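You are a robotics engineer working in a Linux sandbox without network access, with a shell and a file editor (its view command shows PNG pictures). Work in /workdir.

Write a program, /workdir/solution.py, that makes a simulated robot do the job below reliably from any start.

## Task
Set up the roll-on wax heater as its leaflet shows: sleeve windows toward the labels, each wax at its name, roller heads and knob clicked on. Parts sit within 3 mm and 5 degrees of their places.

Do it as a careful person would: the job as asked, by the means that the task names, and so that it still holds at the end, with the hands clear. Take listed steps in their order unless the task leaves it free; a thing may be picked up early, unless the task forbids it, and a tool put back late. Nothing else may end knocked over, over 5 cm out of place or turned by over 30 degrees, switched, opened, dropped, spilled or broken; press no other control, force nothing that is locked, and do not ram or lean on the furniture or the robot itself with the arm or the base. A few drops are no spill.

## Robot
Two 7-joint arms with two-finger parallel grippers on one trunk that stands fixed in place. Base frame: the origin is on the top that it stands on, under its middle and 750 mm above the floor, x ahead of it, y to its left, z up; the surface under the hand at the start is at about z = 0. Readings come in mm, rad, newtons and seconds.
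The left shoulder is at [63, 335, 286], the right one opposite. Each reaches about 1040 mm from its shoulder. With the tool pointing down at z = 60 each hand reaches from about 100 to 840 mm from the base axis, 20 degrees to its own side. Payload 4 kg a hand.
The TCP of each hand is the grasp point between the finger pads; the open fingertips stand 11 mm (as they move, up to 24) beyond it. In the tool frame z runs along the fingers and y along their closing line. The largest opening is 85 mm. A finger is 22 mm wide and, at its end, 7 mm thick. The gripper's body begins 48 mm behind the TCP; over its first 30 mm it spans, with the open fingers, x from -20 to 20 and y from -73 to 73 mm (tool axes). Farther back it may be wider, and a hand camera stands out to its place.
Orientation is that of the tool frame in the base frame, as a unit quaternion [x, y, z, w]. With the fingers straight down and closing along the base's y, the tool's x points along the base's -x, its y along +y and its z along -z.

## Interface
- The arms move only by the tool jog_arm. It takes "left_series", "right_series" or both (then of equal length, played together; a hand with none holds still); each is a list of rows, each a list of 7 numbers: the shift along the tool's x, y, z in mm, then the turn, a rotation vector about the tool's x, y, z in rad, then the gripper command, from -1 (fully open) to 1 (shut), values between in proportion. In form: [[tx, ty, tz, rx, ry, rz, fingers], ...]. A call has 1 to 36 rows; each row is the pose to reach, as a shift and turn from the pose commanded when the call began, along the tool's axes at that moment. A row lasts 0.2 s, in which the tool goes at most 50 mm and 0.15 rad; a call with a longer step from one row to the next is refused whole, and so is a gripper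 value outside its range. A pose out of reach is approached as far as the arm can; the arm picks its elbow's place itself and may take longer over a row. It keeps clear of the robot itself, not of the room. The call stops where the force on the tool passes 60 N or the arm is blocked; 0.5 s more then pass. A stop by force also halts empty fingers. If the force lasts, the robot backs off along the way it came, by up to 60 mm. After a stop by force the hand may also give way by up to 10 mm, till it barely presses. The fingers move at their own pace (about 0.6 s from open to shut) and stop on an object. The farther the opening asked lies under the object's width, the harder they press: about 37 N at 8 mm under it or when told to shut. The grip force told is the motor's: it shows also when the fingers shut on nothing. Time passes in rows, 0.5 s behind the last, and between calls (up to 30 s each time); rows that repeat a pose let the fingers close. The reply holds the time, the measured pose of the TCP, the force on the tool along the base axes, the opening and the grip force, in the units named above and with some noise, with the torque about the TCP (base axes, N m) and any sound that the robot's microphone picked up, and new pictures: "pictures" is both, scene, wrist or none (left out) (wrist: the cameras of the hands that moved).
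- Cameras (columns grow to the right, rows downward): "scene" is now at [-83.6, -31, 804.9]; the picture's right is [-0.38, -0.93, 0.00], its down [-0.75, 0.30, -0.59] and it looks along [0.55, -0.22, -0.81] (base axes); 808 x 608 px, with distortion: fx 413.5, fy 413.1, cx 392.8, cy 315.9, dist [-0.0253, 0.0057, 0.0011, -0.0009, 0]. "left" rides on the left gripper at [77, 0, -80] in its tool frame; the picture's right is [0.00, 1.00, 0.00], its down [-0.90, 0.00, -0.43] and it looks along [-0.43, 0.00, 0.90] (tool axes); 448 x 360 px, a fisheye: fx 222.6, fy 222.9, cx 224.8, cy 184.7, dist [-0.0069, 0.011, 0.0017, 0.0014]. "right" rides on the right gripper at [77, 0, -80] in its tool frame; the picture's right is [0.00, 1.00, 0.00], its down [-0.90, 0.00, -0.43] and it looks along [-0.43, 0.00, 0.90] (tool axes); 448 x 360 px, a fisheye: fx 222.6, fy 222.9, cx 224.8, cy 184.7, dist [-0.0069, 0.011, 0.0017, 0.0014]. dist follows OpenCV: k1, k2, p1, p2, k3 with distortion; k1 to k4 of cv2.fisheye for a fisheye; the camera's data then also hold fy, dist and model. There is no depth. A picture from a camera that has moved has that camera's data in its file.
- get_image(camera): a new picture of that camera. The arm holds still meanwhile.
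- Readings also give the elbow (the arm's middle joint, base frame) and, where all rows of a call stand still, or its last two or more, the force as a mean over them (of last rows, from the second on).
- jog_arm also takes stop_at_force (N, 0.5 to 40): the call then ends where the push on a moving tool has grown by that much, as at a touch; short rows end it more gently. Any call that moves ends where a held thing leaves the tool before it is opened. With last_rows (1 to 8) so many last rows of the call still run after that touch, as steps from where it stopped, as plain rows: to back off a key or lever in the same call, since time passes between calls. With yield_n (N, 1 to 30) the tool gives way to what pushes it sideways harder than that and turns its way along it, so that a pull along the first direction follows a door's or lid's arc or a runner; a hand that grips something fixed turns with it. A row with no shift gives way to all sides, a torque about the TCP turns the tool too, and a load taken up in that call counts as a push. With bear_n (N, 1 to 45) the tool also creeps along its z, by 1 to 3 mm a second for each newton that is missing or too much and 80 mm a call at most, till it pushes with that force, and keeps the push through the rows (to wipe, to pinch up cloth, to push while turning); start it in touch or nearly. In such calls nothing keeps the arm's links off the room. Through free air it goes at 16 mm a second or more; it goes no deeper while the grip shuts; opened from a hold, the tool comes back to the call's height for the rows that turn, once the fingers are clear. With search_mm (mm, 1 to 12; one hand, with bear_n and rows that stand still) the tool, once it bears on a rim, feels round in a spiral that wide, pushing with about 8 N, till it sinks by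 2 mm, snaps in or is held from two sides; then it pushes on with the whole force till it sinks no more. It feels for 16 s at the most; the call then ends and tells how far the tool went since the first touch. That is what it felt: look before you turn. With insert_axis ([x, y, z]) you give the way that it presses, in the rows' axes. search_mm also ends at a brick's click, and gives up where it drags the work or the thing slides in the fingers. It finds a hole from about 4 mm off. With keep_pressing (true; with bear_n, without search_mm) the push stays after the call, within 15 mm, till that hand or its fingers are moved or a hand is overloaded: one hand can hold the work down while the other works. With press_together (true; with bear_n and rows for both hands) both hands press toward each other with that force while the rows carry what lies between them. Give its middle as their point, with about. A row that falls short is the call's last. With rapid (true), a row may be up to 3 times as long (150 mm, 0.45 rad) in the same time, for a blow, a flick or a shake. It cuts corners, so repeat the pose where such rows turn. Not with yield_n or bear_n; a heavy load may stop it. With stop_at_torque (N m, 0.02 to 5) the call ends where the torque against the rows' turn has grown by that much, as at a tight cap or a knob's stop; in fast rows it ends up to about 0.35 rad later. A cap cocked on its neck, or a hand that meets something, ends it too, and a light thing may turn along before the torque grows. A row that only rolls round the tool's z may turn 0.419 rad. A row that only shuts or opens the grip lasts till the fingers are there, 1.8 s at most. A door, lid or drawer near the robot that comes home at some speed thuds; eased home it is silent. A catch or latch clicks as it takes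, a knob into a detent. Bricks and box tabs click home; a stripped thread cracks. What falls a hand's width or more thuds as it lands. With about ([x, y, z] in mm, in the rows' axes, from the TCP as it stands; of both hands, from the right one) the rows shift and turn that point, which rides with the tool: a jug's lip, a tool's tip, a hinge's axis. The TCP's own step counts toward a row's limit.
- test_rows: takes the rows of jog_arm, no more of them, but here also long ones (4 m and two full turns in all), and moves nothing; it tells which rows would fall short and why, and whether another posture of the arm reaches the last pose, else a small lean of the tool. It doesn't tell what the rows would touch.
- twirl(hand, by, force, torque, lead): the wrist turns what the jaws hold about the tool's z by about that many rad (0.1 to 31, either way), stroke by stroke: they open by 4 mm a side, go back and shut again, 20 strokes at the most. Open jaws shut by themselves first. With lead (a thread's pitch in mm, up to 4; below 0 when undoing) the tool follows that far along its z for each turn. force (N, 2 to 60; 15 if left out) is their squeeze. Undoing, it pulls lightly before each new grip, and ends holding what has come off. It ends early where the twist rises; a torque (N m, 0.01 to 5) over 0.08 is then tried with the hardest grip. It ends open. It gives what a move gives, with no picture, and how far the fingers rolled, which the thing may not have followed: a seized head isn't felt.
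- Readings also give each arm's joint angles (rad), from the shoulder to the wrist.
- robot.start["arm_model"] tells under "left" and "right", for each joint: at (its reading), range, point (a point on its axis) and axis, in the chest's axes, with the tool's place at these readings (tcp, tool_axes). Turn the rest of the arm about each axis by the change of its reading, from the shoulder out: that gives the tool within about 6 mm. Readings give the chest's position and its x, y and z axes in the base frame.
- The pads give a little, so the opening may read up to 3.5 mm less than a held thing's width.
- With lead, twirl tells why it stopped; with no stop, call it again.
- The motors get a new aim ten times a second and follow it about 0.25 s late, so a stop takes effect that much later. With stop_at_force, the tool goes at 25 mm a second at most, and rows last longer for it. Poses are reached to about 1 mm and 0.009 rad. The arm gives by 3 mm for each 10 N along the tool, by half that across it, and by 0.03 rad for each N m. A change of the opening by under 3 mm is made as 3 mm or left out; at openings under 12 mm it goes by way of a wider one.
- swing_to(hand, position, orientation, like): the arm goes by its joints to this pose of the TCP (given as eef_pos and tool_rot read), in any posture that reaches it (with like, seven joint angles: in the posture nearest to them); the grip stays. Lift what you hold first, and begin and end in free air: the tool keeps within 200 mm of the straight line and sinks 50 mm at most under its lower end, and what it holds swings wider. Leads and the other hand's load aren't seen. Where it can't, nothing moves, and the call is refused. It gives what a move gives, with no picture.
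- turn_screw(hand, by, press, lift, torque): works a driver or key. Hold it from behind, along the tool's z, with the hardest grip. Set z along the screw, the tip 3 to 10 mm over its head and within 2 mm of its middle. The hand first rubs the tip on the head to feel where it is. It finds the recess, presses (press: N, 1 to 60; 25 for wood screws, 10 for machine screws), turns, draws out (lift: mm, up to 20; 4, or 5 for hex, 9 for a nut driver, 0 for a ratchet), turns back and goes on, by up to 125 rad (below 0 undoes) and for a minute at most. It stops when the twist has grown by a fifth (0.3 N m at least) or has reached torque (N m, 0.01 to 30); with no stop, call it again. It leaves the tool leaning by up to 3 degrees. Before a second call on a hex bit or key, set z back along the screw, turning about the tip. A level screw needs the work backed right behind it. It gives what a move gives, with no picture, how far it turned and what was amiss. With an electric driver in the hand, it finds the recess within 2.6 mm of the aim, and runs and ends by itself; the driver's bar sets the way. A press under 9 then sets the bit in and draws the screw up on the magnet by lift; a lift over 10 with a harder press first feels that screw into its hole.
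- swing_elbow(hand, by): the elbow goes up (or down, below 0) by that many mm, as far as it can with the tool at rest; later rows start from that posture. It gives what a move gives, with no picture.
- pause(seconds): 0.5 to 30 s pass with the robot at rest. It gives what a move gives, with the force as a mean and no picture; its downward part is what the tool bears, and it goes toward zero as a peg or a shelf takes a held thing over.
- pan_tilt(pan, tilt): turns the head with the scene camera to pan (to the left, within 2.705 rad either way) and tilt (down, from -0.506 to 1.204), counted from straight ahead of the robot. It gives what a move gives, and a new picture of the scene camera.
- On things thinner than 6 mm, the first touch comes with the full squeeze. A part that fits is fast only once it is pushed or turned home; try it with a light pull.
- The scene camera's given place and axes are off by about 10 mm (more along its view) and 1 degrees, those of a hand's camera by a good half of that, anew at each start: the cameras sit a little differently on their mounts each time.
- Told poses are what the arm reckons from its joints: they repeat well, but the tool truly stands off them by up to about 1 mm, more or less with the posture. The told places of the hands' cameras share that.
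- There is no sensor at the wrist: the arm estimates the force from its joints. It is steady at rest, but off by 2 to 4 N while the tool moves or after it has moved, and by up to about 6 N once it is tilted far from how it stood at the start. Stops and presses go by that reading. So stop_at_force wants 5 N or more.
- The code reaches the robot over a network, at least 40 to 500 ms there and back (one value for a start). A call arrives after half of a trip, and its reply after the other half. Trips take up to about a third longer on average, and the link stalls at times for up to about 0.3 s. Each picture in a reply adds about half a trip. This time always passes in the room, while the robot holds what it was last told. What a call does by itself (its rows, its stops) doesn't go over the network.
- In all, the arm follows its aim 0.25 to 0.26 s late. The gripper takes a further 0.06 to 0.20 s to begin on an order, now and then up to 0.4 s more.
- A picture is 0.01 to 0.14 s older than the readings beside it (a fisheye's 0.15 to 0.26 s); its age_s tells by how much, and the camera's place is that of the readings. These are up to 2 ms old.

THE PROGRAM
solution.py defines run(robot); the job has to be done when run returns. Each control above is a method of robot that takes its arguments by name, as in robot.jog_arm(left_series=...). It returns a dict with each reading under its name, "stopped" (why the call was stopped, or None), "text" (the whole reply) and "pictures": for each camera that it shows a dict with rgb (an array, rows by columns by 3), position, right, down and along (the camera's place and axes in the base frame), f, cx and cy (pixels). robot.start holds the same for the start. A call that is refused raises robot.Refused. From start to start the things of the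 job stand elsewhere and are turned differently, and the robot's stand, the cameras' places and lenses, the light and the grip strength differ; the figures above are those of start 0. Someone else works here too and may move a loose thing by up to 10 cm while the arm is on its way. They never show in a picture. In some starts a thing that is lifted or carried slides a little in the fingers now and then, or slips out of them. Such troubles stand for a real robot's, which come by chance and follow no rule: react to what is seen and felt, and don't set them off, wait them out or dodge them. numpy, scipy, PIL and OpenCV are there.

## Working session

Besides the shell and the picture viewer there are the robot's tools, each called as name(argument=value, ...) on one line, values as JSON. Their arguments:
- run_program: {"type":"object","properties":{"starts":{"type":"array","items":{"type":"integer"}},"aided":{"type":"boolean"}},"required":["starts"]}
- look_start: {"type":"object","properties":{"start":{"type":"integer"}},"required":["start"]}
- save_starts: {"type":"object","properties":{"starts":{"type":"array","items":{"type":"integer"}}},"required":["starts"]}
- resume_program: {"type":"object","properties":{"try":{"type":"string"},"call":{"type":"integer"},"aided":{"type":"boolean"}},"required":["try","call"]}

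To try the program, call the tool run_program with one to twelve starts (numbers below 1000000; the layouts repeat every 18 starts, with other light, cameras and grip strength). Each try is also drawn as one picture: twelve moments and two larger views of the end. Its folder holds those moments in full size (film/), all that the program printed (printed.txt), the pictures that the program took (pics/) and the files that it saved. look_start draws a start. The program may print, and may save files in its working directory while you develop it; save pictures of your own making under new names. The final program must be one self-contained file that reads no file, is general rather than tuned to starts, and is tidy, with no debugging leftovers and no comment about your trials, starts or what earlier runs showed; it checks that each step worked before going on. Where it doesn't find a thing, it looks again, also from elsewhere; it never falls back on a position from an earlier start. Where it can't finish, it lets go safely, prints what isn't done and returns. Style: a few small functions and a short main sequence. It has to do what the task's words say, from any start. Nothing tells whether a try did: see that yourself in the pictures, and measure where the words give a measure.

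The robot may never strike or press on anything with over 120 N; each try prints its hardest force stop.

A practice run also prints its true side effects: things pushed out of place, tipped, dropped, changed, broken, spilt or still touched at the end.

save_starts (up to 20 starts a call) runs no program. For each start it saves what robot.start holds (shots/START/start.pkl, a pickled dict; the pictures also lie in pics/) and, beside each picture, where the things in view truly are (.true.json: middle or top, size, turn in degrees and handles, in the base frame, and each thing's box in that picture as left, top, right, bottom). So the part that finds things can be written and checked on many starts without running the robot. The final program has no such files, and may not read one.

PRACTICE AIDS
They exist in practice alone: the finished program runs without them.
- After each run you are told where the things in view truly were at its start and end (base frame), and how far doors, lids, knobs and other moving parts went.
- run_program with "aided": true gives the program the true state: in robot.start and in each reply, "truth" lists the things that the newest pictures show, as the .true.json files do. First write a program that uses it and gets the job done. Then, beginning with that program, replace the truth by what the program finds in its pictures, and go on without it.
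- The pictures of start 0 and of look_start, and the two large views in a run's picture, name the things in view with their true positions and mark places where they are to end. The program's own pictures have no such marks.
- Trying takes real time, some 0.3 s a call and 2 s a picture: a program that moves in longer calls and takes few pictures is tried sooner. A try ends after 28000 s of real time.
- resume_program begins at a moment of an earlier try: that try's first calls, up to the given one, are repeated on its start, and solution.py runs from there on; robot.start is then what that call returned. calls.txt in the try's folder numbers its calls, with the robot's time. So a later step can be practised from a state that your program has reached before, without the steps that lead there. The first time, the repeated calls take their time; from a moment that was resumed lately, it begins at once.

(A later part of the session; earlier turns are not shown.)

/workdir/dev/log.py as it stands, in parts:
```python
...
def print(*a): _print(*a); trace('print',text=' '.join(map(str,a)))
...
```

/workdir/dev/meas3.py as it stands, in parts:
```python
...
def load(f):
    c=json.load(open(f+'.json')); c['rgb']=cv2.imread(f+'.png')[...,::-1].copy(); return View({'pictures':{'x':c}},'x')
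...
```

```bash
cd /workdir && cat dev/log.py dev/common.py dev/t_lean.py dev/t_drop.py dev/ed.py dev/plan_all.sh dev/t_plan.py
```

```text
import pickle as _pickle, time as _time
_REC=[]
def trace(tag,**data):
    if _REC: _REC[0].note(tag,dict(data,call=_REC[0].n,cpu=_time.process_time()))
class _Rec:
    def __init__(s, robot):
        s._r=robot; s.start=robot.start; s.Refused=robot.Refused; s._f=open('log.pkl','wb'); s.n=0; s._dump(('start',{},robot.start)); _REC.append(s)
    def _dump(s,x):
        n,a,r=x
        if isinstance(r,dict):
            r=dict(r); r['pictures']={k:{**p,'rgb':cv2.imencode('.png',p['rgb'])[1]} for k,p in (r.get('pictures') or {}).items()}
        _pickle.dump((n,a,r),s._f); s._f.flush()
    def note(s,tag,data): _pickle.dump(('note',tag,data),s._f); s._f.flush()
    def __getattr__(s,n):
        def f(**a):
            s.n+=1
            try: r=getattr(s._r,n)(**a)
            except s.Refused as e:
                s._dump((n,a,str(e))); raise
            s._dump((n,a,r)); return r
        return f
_run=run
_print=print
def print(*a): _print(*a); trace('print',text=' '.join(map(str,a)))
def run(robot): return _run(_Rec(robot))
import pickle,sys,time,glob
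SRC=''.join(open(f).read() for f in sorted(glob.glob('/workdir/src/*.py')))
def trace(*a,**k): pass
exec(compile(SRC,'/workdir/tmp/all.py','exec')); open('/workdir/tmp/all.py','w').write(SRC)
np.set_printoptions(suppress=True,precision=2,linewidth=170)
KIND={'heater dock':'dock','heating sleeve':'sleeve','roller head':'head','roller cover':'cover','heat knob':'knob','wax board':'board','wax heater leaflet':'leaflet','honey roll-on cartridge':'honey','rose roll-on cartridge':'rose','aloe roll-on cartridge':'aloe'}
CEN={'dock':23.5,'sleeve':44,'head':14.5,'cover':12,'knob':9.5,'board':4,'leaflet':132.5,'honey':55,'rose':55,'aloe':55}
class FA:
    def __init__(s): s.mount=np.eye(4)
def survey_views(f):
    st,L=pickle.load(open(f,'rb')); a=FA(); V=[]; truth={}
    for l in L:
        a.pose,a.gap=l['pose'],l['gap']; V.append(View(l['pic'],a))
    return st,a,V,[t for t in st['truth'] if t['name'] in KIND]
def draw(view,things,sc=2,blockers=np.empty((0,4,4))):
    im=cv2.resize(view.picture['rgb'][...,::-1],None,fx=sc,fy=sc,interpolation=cv2.INTER_CUBIC)
    for t in things:
        bl=np.concatenate([blockers]+[grown(o.blocks,-1) for o in things if o is not t and o.kind!='board'])
        p,g,_,o,w,s=match_edges(view,t.shape,t.pose,1.5,bl)
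        if len(p):
            for a,c in zip(view.project(p),s): cv2.circle(im,tuple(int(round(x)) for x in (a+.5)*sc-.5),1,(0,200,0) if c>.4 else (0,0,255),-1)
    return im[::-1,::-1] if view.arm else im
def mont(ims,cols,out='/workdir/tmp/a.png'):
    ims=list(ims); h=max(i.shape[0] for i in ims); w=max(i.shape[1] for i in ims)
    ims=[cv2.copyMakeBorder(np.ascontiguousarray(i),0,h-i.shape[0],0,w-i.shape[1],0) for i in ims]
    while len(ims)%cols: ims.append(ims[0]*0)
    cv2.imwrite(out,np.vstack([np.hstack(ims[i:i+cols]) for i in range(0,len(ims),cols)]))
def centre(t): return place(t.pose,CEN[t.kind]*Z)
def yawtilt(T): return np.degrees([np.arctan2(T[1,0],T[0,0]),np.arccos(np.clip(T[2,2],-1,1))])
def load_log(f):
    out=[]
    with open(f,'rb') as h:
        while True:
            try: n,a,r=pickle.load(h)
            except Exception: break
            if n!='note' and isinstance(r,dict):
                for p in r['pictures'].values(): p['rgb']=cv2.imdecode(p['rgb'],1)
            out.append((n,a,r))
    return out
def judge(t,tr):
    c=centre(t); best=min((x for x in tr if KIND.get(x['name']) not in (None,'dock','board','leaflet')),key=lambda x:norm(np.array(x['centre'])-c))
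    d=c-best['centre']; ok=KIND[best['name']]==t.kind and norm(d)<9
    yt=yawtilt(t.pose)
    return ok,'%-6s %.2f lead %4.0f %s %s'%(t.kind,t.score,t.lead,'OK ' if ok else 'BAD(%s)'%KIND[best['name']] if norm(d)<60 else 'ghost',(d.round(1) if norm(d)<60 else c.round()))+' yaw %.0f/%s tilt %.0f/%s'%(yt[0],best.get('yaw'),yt[1],best.get('tilt'))
def replay(name):
    """calls (index = call number), notes, and views with the right mount"""
    L=load_log('/workdir/runs/%s/log.pkl'%name); calls=[x for x in L if x[0]!='note']; N=[(a,r) for n,a,r in L if n=='note']
    class R: start=calls[0][2]
    arms={s:Arm(R,s) for s in ('left','right')}; V={}
    for i,(n,a,r) in enumerate(calls):
        if isinstance(r,dict):
            for s,A in arms.items():
                if s+'_eef_pos' in r: A.read(r)
            if n=='get_image': A=arms[a['camera']]; V[i]=View(r['pictures'][a['camera']],A); V[i].tool=A.pose.copy(); V[i].gap=A.gap; V[i].truth=r.get('truth')
            if n=='pan_tilt': V[i]=View(r['pictures']['scene']); V[i].truth=r.get('truth')
    for t,d in N:
        if t=='stock':
            used=[v.arm for v in V.values() if v.arm][0]; used.mount=d['mount']
    return calls,N,V,arms
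def crop(im,sc,box=(70,300,100,350)): return im[int(box[0]*sc):int(box[1]*sc),int(box[2]*sc):int(box[3]*sc)]
exec(open('/workdir/dev/common.py').read())
class FR:
    def __init__(s,st): s.start=st
def bench_at(name,call):
    calls,N,V,arms=replay(name); b=Bench(FR(calls[0][2])); st=[d for t,d in N if t=='stock'][0]
    th=[Thing(k,T,score=s) for k,s,T in st['things']]; b.dock,b.leaflet,b.board=th[0],th[1],th[-1]; b.loose=th[2:-1]; b.headroom=125
    b.arms.sort(key=lambda arm: norm(arm.shoulder - b.dock.middle))
    for a in b.arms: a.pose=pose(a.shoulder + (300, 200 * a.sign, 130), (a.sign * .6 + PI) * Z) @ DOWN; a.parked=True
    global read_labels; read_labels=lambda d: WAXES
    steps=leaflet_steps(b.dock); done=set()
    for t,d in N:
        if d['call']>call: break
        if t=='move':
            mv=d; step=[s for s in steps if s.name==d['name']][0]
            b.loose=[p for p in b.loose if norm(p.middle-place(d['part'],p.shape.middle))>15]
        if t=='check' and not step.part: step.part=Thing(step.kind,step.goal,score=.7); b.seated.append(step.part)
    return b,steps,V
def shows_through(bench,thing):
    out=[]
    for view,other in product(thing.views,(bench.dock,*bench.seated)):
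        points,*_,support=match_edges(view,other.shape,other.pose,1.5,bench.blockers(other,thing))
        if len(points): out+=list(support[crossed_by(points,view.pose[:3,3],grown(thing.blocks,-1.5)).any(0)])
    return np.array(out)
LEANS=[a*X for a in (.5,-.5,1,-1)]+[a*Y for a in (.5,1)]
if __name__=='__main__':
  for call,cs,true in ((325,(318,320,322,325),None),(445,(439,441,443,445),(444,-128,28))):
    b,steps,V=bench_at('017_start42',call); views=[V[c] for c in cs]
    print([t['centre'] for v in views for t in v.truth if 'head' in t['name']][:6])
    plan=Plan(views,b.dock.middle,200,b.blockers())
    for top in (4,44,100,126):
        for nm,rests in (('flat',RESTS),('lean',LEANS)):
            t0=time.time(); f=locate(plan,['head'],rests,top)
            for t in f[:4]:
                free=clearance(grown(t.blocks[None,:1],-6),b.blockers(b.leaflet))[0]>0 and clearance(grown(t.blocks[None,:1],-99),b.blockers())[0]>0
                if t.score>.4 and free: s=shows_through(b,t); print(call,top,nm,'%.2f'%t.score,centre(t).round(),yawtilt(t.pose).round(),'through',len(s),'%.2f'%score(s),'%.0fs'%(time.time()-t0))
exec(open('/workdir/dev/t_plan.py').read().split("if __name__")[0])
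# parts dropped at random along their way: is there a plan?
seed=int(sys.argv[1]); rng=np.random.default_rng(seed); t_end=time.time()+float(sys.argv[2]); out=[]
while time.time()<t_end:
    s=int(rng.integers(18)); b=make_bench(s); steps=leaflet_steps(b.dock); k=int(rng.integers(13))
    for step in steps[:k]:
        part=[p for p in b.loose if p.kind==step.kind][0]; part.pose=step.goal; step.part=part; b.loose.remove(part); b.seated.append(part)
    step=steps[k]; part=[p for p in b.loose if p.kind==step.kind][0]
    for _ in range(50):
        f=rng.random()**2; xy=((1-f)*part.middle+f*step.goal[:3,3]+rng.normal(0,30,3))*(1,1,0)
        ri=int(rng.choice(6,p=[.3,.2,.2,.075,.075,.15] if part.shape.size[2]<50 else [.15,.35,.35,.07,.07,.01])); turn=[0*X,PI/2*X,-PI/2*X,PI/2*Y,-PI/2*Y,PI*X][ri]
        T=pose(xy,rng.uniform(0,2*PI)*Z)@resting(part.shape,turn,b.ground(xy))
        if clearance((T@part.shape.blocks)[None],np.concatenate([TRUNK,solids(b.things(part))]))[0]>0: break
    part.pose=T; t0=time.time(); m=choose_move(b,part,step)
    gap=clearance((T@part.shape.blocks)[None],solids(b.things(part)))[0]
    out.append((s,k,part.kind,ri,m is not None,T))
    if m is None or time.time()-t0>25: print(s,part.kind,'rest',ri,'at dock',place(inv(b.dock.pose),part.middle).round(),'gap %.0f'%gap,'NONE' if m is None else 'cost %.1f'%m.cost,'%.0fs'%(time.time()-t0),flush=True)
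print(len(out),'cases',sum(not o[4] for o in out),'none'); pickle.dump(out,open('/workdir/tmp/drop%d.pkl'%seed,'wb'))
def sub(f,a,b,n=1):
    f='/workdir/src/'+f if '/' not in f else f
    s=open(f).read(); assert a in s,(f,a); open(f,'w').write(s.replace(a,b,n))
def cut(f,a,b,new):
    f='/workdir/src/'+f if '/' not in f else f
    s=open(f).read(); i=s.index(a); j=s.index(b,i+1) if b else len(s); open(f,'w').write(s[:i]+new+s[j:])
cd /workdir; (OMP_NUM_THREADS=1 python3 dev/t_plan.py 0 1 5 6 7 8 12 17 3 > tmp/p1 2>&1 & OMP_NUM_THREADS=1 python3 dev/t_plan.py 10 11 13 14 15 16 2 4 9 > tmp/p2 2>&1; wait); cat tmp/p1 tmp/p2 | sed -E 's/ [a-z]+:\.( |$)/ /g; s/ [a-z]+:\.( |$)/ /g;s/ [a-z]+:\.( |$)/ /g;s/ [a-z]+:\.( |$)/ /g; s/ o20.20//g'
exec(open('/workdir/dev/common.py').read())
import json
class FR:
    def __init__(s,st): s.start=st
def truth_things(s):
    out={}
    for f in ('scene','left','right'):
        for t in json.load(open(f'/workdir/shots/{s}/pics/000_{f}.true.json'))['things']:
            if t['name'] in KIND: out[(t['name'],tuple(t['centre']))]=t
    return list(out.values())
def thing_of(t,board,rng):
    k=KIND[t['name']]; sh=SHAPES[k]; tilt=t['tilt']; h=t['foot_top_z'][1]-t['foot_top_z'][0]
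    R=pose(turn=np.radians(t['yaw'])*Z)
    if tilt>60:
        ax=X if abs(h-sh.size[1])<abs(h-sh.size[0]) else Y
        R=R@pose(turn=np.radians(tilt)*ax*rng.choice([-1,1]))
    elif tilt>2:
        y=place(inv(board.pose),np.array(t['centre'])); a=board.pose[:3,0]*-np.sign(y[1]) if abs(abs(y[1])-100)<abs(abs(y[0])-380) else board.pose[:3,1]*np.sign(y[0])
        R=pose(turn=np.radians(tilt)*a)@R
    T=pose(t['centre'])@R@pose(-CEN[k]*Z)
    if k=='leaflet': T=T@pose((0,-96.5,0))
    if tilt<=2: T[2,3]=t['foot_top_z'][0]
    th=Thing(k,T); th.score=1; return th
def make_bench(s,seed=0):
    rng=np.random.default_rng(seed)
    st=pickle.load(open(f'/workdir/shots/{s}/start.pkl','rb')); b=Bench(FR(st)); tr=truth_things(s)
    b.dock=thing_of([t for t in tr if t['name']=='heater dock'][0],None,rng)
    bt=[t for t in tr if t['name']=='wax board']
    b.board=thing_of(bt[0],None,rng) if bt else Thing('board',b.dock.pose@pose((0,-42,-8)))
    b.leaflet=thing_of([t for t in tr if 'leaflet' in t['name']][0],None,rng)
    b.loose=[thing_of(t,b.board,rng) for t in tr if KIND[t['name']] in PARTS]
    b.arms.sort(key=lambda arm: norm(arm.shoulder - b.dock.middle)); b.headroom=125
    for a in b.arms: a.pose=pose(a.shoulder + (300, 200 * a.sign, 130), (a.sign * .6 + PI) * Z) @ DOWN; a.parked=True
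    return b
read_labels=lambda dock: WAXES
def dry(b):
    out=[]
    for step in leaflet_steps(b.dock):
        txt=step.kind[:2]+':'; t0=time.time()
        for part in [p for p in b.loose if p.kind==step.kind]:
            m=choose_move(b,part,step)
            if m: break
        for n in range(5):
            if m is None: txt+='NONE%s'%part.middle.round(); break
            a=m.arm; part.pose=skewed(part,m.skew); txt+=("S%.2f"%m.skew if m.skew else ""); pre=part.pose@m.grip@pose(-BACK_OFF*Z); a.load=None; a.gap=85
            r1=b.route(a,pre,m.opening); a.pose=raised(part.pose@m.grip,25); a.gap=m.width; a.load=part; a.grip=inv(m.grip)
            goal=raised(m.end@m.grip,step.depth+HOVER if m.seats else 25); r2=b.route(a,goal,m.width); a.load=None; a.pose=m.end@m.grip@pose(-BACK_OFF*Z)
            lean=lambda T: int(round(np.degrees(np.arccos(-T[2,2].clip(-1,1)))))
            plain=m.seats and m.cost<3.6 and r1 is not None and r2 is not None and a is b.arms[0]
            txt+='.' if plain else '[%s%.1f %d>%d w%d o%d/%d%s%s]'%('' if a is b.arms[0] else 'OTHER ',m.cost,lean(part.pose@m.grip),lean(m.end@m.grip),m.width,m.opening-m.width,m.release-m.width,' NOROUTE1' if r1 is None else '',' NOROUTE2' if r2 is None else '')
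            if a is not b.arms[0]: a.pose=pose(a.shoulder + (300, 200 * a.sign, 130), (a.sign * .6 + PI) * Z) @ DOWN
            part.pose=m.end
            if m.seats: break
            m=choose_move(b,part,step)
        part.pose=step.goal; step.part=part; b.loose.remove(part); b.seated.append(part)
        out.append(txt+('(%.0fs)'%(time.time()-t0) if time.time()-t0>4 else ''))
    return ' '.join(out)
if __name__=='__main__':
    for s in map(int,sys.argv[1:]): print(s,dry(make_bench(s)),flush=True)
05:50 planner fixed (skew grips, way_out routes); dev/plan_all.sh dry-runs all layouts; dev/calls.py RUN lo hi prints calls. Runs in one call are parallel (~25 min for a full job)
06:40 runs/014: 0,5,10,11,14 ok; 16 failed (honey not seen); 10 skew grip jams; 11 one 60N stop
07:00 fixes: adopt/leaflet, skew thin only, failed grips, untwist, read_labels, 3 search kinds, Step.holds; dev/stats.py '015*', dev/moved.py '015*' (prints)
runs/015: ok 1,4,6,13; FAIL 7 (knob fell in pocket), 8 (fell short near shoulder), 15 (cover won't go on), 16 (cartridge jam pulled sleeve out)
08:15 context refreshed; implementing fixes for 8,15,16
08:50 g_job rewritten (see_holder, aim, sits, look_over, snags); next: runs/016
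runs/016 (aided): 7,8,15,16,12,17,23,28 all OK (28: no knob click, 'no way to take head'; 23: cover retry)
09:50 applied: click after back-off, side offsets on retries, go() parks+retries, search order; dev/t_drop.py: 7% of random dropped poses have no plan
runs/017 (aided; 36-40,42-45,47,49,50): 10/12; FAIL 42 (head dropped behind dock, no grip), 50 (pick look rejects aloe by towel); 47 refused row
```

```bash
cd /workdir && ls runs runs/017_start50 | head -120; cat runs/017_start50/printed.txt | cut -c1-200 | head -40; nproc; free -g
```

```text
runs:
002_start0
003_start0
004_start0
005_start14
005_start5
006_start3
007_start3
008_start3
009_start3
010_start3
011_start3
012_start3
013_start2
013_start3
013_start9
014_start0
014_start10
014_start11
014_start14
014_start16
014_start5
015_start1
015_start13
015_start15
015_start16
015_start4
015_start6
015_start7
015_start8
016_start12
016_start15
016_start16
016_start17
016_start23
016_start28
016_start7
016_start8
017_start36
017_start37
017_start38
017_start39
017_start40
017_start42
017_start43
017_start44
017_start45
017_start47
017_start49
017_start50

runs/017_start50:
calls.txt
film
film.png
log.pkl
pics
printed.txt
solution.py
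rose sleeve: the sleeve slipped out of the fingers
aloe cartridge: the aloe is not where it was
aloe cartridge: the aloe is not where it was
aloe cartridge: the aloe is not where it was
aloe cartridge: the aloe is not where it was
aloe cartridge: the aloe is not where it was
aloe cartridge: the aloe is not where it was
aloe cartridge: the aloe is not where it was
aloe cartridge: the aloe is not where it was
aloe cartridge: the aloe is not where it was
aloe cartridge: the aloe is not where it was
aloe cartridge: the aloe is not where it was
aloe cartridge: the aloe is not where it was
aloe cartridge: the aloe is not where it was
aloe cartridge: the aloe is not where it was
aloe cartridge: the aloe is not where it was
Not done: aloe cartridge, honey roller head, rose roller head, aloe roller head, honey cover, rose cover, aloe cover
2
               total        used        free      shared  buff/cache   available
Mem:               3           0           2           0           1           3
Swap:              0           0           0
```

```bash
cd /workdir && python3 dev/notes.py 017_start50 0 400 move pick print 2>/dev/null | cut -c1-260 | sed -n 1,40p; python3 - <<'E'
import json,glob
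for s in (0,14,5,16):
    out={}
    for f in ('scene','left','right'):
        for t in json.load(open(f'/workdir/shots/{s}/pics/000_{f}.true.json'))['things']:
            out[t['name'],tuple(t['centre'])]=t
    print(s,[(k[0],k[1],v.get('size'),v.get('yaw')) for k,v in out.items() if not any(w in k[0] for w in ('roll','sleeve','knob'))])
E
```

```text
51 move name=knob side=left cost=3.37 seats=True skew=0 grip=[ 0.   0.  28.2] y15 t180 end=[407.9 188.6  43.5] y-45 t0 part=[490.9 463.7   8. ] y-2 t0
80 move name=honey sleeve side=left cost=3.22 seats=True skew=0 grip=[-0.   0.  85.4] y180 t180 end=[575.6 350.7  23.6] y-135 t0 part=[644.  593.3   8.3] y-135 t0
106 move name=rose sleeve side=left cost=3.26 seats=True skew=0 grip=[-0.   0.  85.4] y180 t180 end=[515.3 290.4  23.6] y-135 t0 part=[696.2 541.4   8.1] y-135 t0
125 move name=rose sleeve side=left cost=3.27 seats=True skew=0 grip=[-0.   0.  85.4] y180 t180 end=[515.3 290.4  23.6] y-135 t0 part=[696.5 540.7   8.1] y-135 t0
150 move name=aloe sleeve side=left cost=6.64 seats=False skew=0.35 grip=[-17.9   0.   89.9] y180 t135 end=[660.9 569.7   7.7] y-15 t0 part=[879.3 376.2  -0.1] y-69 t0
184 move name=aloe sleeve side=left cost=3.05 seats=True skew=0 grip=[ 0.  -0.  85.4] y-0 t180 end=[455.1 230.6  23.6] y-135 t0 part=[651.4 572.8   8.3] y-15 t0
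213 move name=honey cartridge side=left cost=2.94 seats=True skew=0 grip=[ -0.    0.  105.5] y180 t180 end=[575.7 350.4  33.7] y-135 t0 part=[246.8  10.5   7.8] y115 t0
242 move name=rose cartridge side=left cost=5.11 seats=True skew=0 grip=[ -0.   -4.5 107.9] y-90 t165 end=[515.3 290.7  33.6] y45 t0 part=[156.1 197.2   0. ] y34 t0
272 move name=aloe cartridge side=left cost=7.46 seats=False skew=0 grip=[ -0.  -15.1  20.7] y90 t120 end=[664.4 594.4   7.7] y-135 t0 part=[204.3  23.1  21.3] y161 t95
294 move name=aloe cartridge side=left cost=7.46 seats=False skew=0 grip=[ -0.  -15.1  20.7] y90 t120 end=[664.4 594.4   7.7] y-135 t0 part=[204.4  22.8  21.3] y161 t95
315 move name=aloe cartridge side=left cost=7.46 seats=False skew=0 grip=[ -0.  -15.1  20.7] y90 t120 end=[664.4 594.4   7.7] y-135 t0 part=[204.4  23.   21.4] y161 t95
335 move name=aloe cartridge side=left cost=7.46 seats=False skew=0 grip=[ -0.  -15.1  20.7] y90 t120 end=[664.4 594.4   7.7] y-135 t0 part=[204.5  22.9  21.4] y161 t95
356 move name=aloe cartridge side=left cost=7.46 seats=False skew=0 grip=[ -0.  -15.1  20.7] y90 t120 end=[664.4 594.4   7.7] y-135 t0 part=[204.4  22.9  21.3] y161 t95
377 move name=aloe cartridge side=left cost=7.47 seats=False skew=0 grip=[ -0.  -15.1  20.7] y90 t120 end=[664.4 594.4   7.7] y-135 t0 part=[204.4  22.8  21.4] y161 t95
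398 move name=aloe cartridge side=left cost=7.46 seats=False skew=0 grip=[ -0.  -15.1  20.7] y90 t120 end=[664.4 594.4   7.7] y-135 t0 part=[204.4  22.8  21.5] y161 t95
0 [('heater dock', (496.0, -281.0, 32.0), [310.0, 90.0, 47.0], -45.0), ('wax heater leaflet', (571.0, -106.0, 133.0), [420.0, 193.0, 265.0], -46.0), ('wax board', (467.0, -311.0, 4.0), [760.0, 200.0, 8.0], -45.0)]
14 [('heater dock', (496.0, 282.0, 32.0), [310.0, 90.0, 47.0], -135.0), ('wax board', (466.0, 311.0, 4.0), [760.0, 200.0, 8.0], -135.0), ('wax heater leaflet', (670.0, 170.0, 133.0), [420.0, 193.0, 265.0], -142.0)]
5 [('heater dock', (426.0, -211.0, 32.0), [310.0, 90.0, 47.0], -45.0), ('wax heater leaflet', (550.0, -47.0, 133.0), [420.0, 193.0, 265.0], -46.0), ('wax board', (396.0, -240.0, 4.0), [760.0, 200.0, 8.0], -45.0)]
16 [('heater dock', (508.0, -289.0, 32.0), [310.0, 90.0, 47.0], 140.0), ('wax heater leaflet', (640.0, -138.0, 133.0), [420.0, 193.0, 265.0], -45.0), ('wax board', (467.0, -311.0, 4.0), [760.0, 200.0, 8.0], -45.0)]
```

View /workdir/runs/017_start50/film.png

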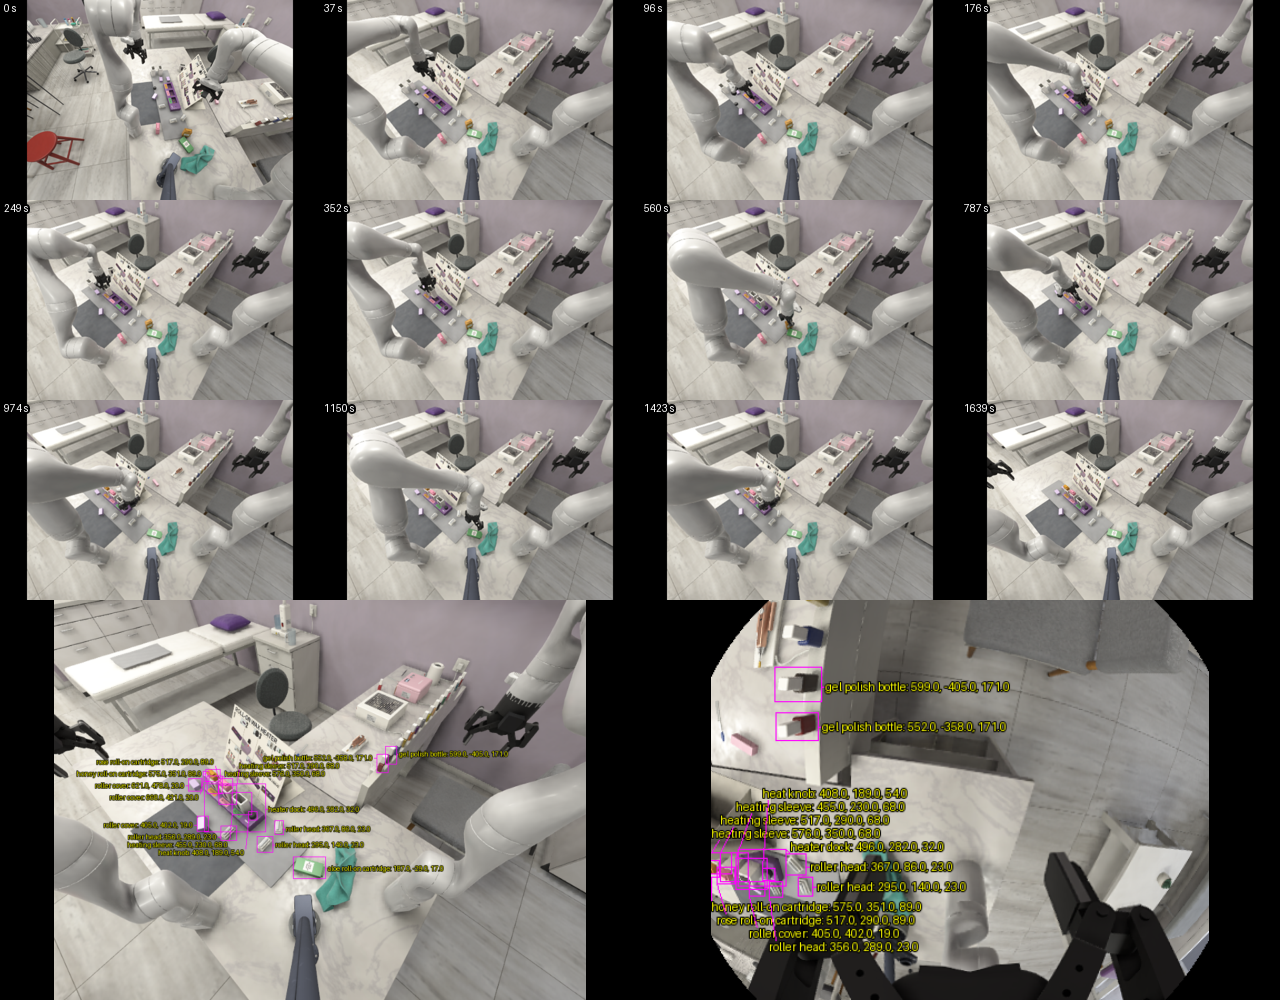

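```bash
cd /workdir && cat dev/t_slips.py; python3 dev/t_slips.py '01[4-7]*' | cut -c1-220
```

```text
exec(open('/workdir/dev/common.py').read())
sys.path.insert(0,'/workdir/dev'); from notes import notes
for r in sorted(x[14:] for a in sys.argv[1:] for x in glob.glob('/workdir/runs/'+a)):
    wait=None; picks=0; out=[]
    for t,d in notes('/workdir/runs/%s/log.pkl'%r):
        if t=='stock': D=d['things'][0][2]
        if t=='move': mv=d; picks+=1
        if t=='print' and ('slipped' in d['text'] or 'not where' in d['text']): wait=(d['call'],d['text'].split(': ')[1][4:24],mv)
        if t=='inspect' and d['found'] and wait:
            T=d['found'][1]; P=wait[2]['part']
            print(r,wait[0],wait[1],'from',place(inv(D),P[:3,3]).round(),'t%.0f'%yawtilt(P)[1],'-> next found',place(inv(D),T[:3,3]).round(),'t%.0f'%yawtilt(T)[1],'calls',d['call']-wait[0]); wait=None
014_start0 322 aloe slipped out of  from [  64. -168.    5.] t90 -> next found [  67. -170.    5.] t90 calls 12
014_start0 358 aloe slipped out of  from [340. -20.  13.] t90 -> next found [342. -20.  13.] t90 calls 13
014_start5 341 aloe slipped out of  from [ 341. -103.   -0.] t0 -> next found [ 342. -104.   -0.] t0 calls 14
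014_start5 508 head slipped out of  from [236.  56.   0.] t0 -> next found [207.  41.   0.] t0 calls 26
015_start13 275 head is not where it from [ 220. -117.   -0.] t0 -> next found [220.  23.   0.] t0 calls 24
015_start15 107 sleeve slipped out o from [-351.  -56.    1.] t0 -> next found [-357.  -59.    1.] t0 calls 14
015_start15 655 cover slipped out of from [279. -85.   0.] t0 -> next found [283. -80.   0.] t0 calls 12
015_start15 989 cover slipped out of from [280. -86.   0.] t0 -> next found [278. -83.   0.] t0 calls 12
015_start15 1047 cover slipped out of from [278. -83.   0.] t0 -> next found [280. -83.   0.] t0 calls 12
015_start4 84 sleeve slipped out o from [-387.  -74.   -0.] t0 -> next found [-293.  -45.    0.] t0 calls 13
016_start12 169 honey slipped out of from [353.  20.  -0.] t0 -> next found [358.  22.  -0.] t0 calls 18
016_start17 96 sleeve slipped out o from [-305.  221.   -7.] t0 -> next found [-272.  -78.    0.] t0 calls 12
016_start28 283 aloe is not where it from [392.   7.   6.] t90 -> next found [392.   7.   5.] t90 calls 19
016_start8 71 knob is not where it from [340. -70.  -0.] t0 -> next found [343.  22.  -0.] t0 calls 15
017_start37 115 sleeve slipped out o from [-344.   45.    1.] t0 -> next found [-343.   44.    1.] t0 calls 13
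017_start37 479 cover slipped out of from [-198.  -36.    0.] t0 -> next found [-269.  -40.   24.] t180 calls 17
017_start40 86 sleeve slipped out o from [-386.  -74.   -1.] t0 -> next found [-383.   12.   -1.] t0 calls 13
017_start40 106 sleeve slipped out o from [-383.   12.   -1.] t0 -> next found [-385.   15.    0.] t15 calls 13
017_start42 160 sleeve slipped out o from [-360.  -63.    0.] t0 -> next found [-361.  -63.    0.] t0 calls 13
017_start42 179 sleeve slipped out o from [-361.  -63.    0.] t0 -> next found [-364.  -62.    0.] t0 calls 13
017_start42 314 head slipped out of  from [220. -47.   0.] t0 -> next found [ 128. -122.   -0.] t0 calls 27
017_start42 647 head is not where it from [-105.   -9.  151.] t98 -> next found [-103.  -26.   46.] t170 calls 95
017_start42 939 head is not where it from [-105.   -9.  151.] t98 -> next found [-22.   3. 154.] t86 calls 85
017_start42 1026 head is not where it from [-22.   3. 154.] t86 -> next found [-105.   -9.  152.] t98 calls 359
017_start42 1387 head is not where it from [-105.   -9.  152.] t98 -> next found [-105.   -9.  152.] t99 calls 48
017_start42 1437 head is not where it from [-105.   -9.  152.] t99 -> next found [-104.   -9.  154.] t98 calls 230
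017_start43 140 sleeve slipped out o from [-327.  -55.   -0.] t0 -> next found [-327.  -56.   -0.] t0 calls 14
017_start43 161 sleeve slipped out o from [-327.  -56.   -0.] t0 -> next found [-329.  -52.   -1.] t0 calls 15
017_start43 272 rose slipped out of  from [ 290. -256.   -8.] t0 -> next found [ 291. -257.   -8.] t0 calls 17
017_start43 321 aloe slipped out of  from [399. -78.   5.] t90 -> next found [408. -65.   5.] t90 calls 17
017_start43 467 head is not where it from [220.  26.   4.] t3 -> next found [220.  23.   0.] t0 calls 30
017_start47 394 cover slipped out of from [ 261. -107.    0.] t0 -> next found [174. -79.   0.] t0 calls 15
017_start50 112 sleeve slipped out o from [-325.  -42.    0.] t0 -> next found [-325.  -41.    0.] t0 calls 13
017_start50 274 aloe is not where it from [389. -23.  14.] t95 -> next found [389. -23.  14.] t95 calls 20
017_start50 296 aloe is not where it from [389. -23.  14.] t95 -> next found [389. -23.  14.] t95 calls 19
017_start50 317 aloe is not where it from [389. -23.  14.] t95 -> next found [389. -23.  14.] t95 calls 18
017_start50 337 aloe is not where it from [389. -23.  14.] t95 -> next found [389. -23.  14.] t95 calls 19
017_start50 358 aloe is not where it from [389. -23.  14.] t95 -> next found [389. -23.  14.] t95 calls 19
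017_start50 379 aloe is not where it from [389. -23.  14.] t95 -> next found [389. -23.  14.] t95 calls 19
017_start50 400 aloe is not where it from [389. -23.  14.] t95 -> next found [389. -23.  14.] t95 calls 18
017_start50 420 aloe is not where it from [389. -23.  14.] t95 -> next found [389. -22.  14.] t95 calls 19
017_start50 441 aloe is not where it from [389. -22.  14.] t95 -> next found [389. -23.  14.] t95 calls 18
017_start50 461 aloe is not where it from [389. -23.  14.] t95 -> next found [389. -23.  14.] t95 calls 18
017_start50 481 aloe is not where it from [389. -23.  14.] t95 -> next found [389. -23.  14.] t95 calls 19
017_start50 502 aloe is not where it from [389. -23.  14.] t95 -> next found [389. -23.  14.] t95 calls 20
017_start50 524 aloe is not where it from [389. -23.  14.] t95 -> next found [389. -22.  14.] t95 calls 19
017_start50 545 aloe is not where it from [389. -22.  14.] t95 -> next found [389. -23.  14.] t95 calls 18
```

```bash
cd /workdir && (OMP_NUM_THREADS=1 python3 dev/t_drop.py 1 240 > tmp/d1 & OMP_NUM_THREADS=1 python3 dev/t_drop.py 2 240 > tmp/d2; wait); cat tmp/d1 tmp/d2
```

```text
6 knob rest 5 at dock [-120. -216.    3.] gap 30 NONE 1s
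3 sleeve rest 2 at dock [-376. -127.   19.] gap 24 NONE 1s
1 cover rest 4 at dock [-183.  -30.   28.] gap 9 NONE 0s
11 cover rest 4 at dock [-166.  -59.   28.] gap 1 NONE 0s
0 cover rest 4 at dock [-186.   36.   28.] gap 12 NONE 0s
5 head rest 0 at dock [ 117. -152.   -2.] gap 30 NONE 0s
16 cover rest 5 at dock [165. -64.  12.] gap 1 NONE 1s
13 knob rest 5 at dock [   7. -135.   11.] gap 10 NONE 1s
7 cover rest 2 at dock [-155.  -79.   16.] gap 11 NONE 0s
126 cases 9 none
3 head rest 1 at dock [ 127. -151.    8.] gap 30 cost 13.2 47s
4 honey rest 2 at dock [ -6. -76.  13.] gap 6 NONE 1s
8 head rest 3 at dock [173.   2.  28.] gap 1 NONE 0s
13 knob rest 2 at dock [ 42. -70.  15.] gap 10 NONE 0s
0 sleeve rest 2 at dock [-314. -116.   19.] gap 9 NONE 1s
3 head rest 1 at dock [ 180. -120.   16.] gap 30 cost 13.2 50s
7 knob rest 1 at dock [-61. -76.  15.] gap 14 NONE 0s
2 knob rest 4 at dock [-92. -74.  15.] gap 12 NONE 0s
99 cases 6 none
```

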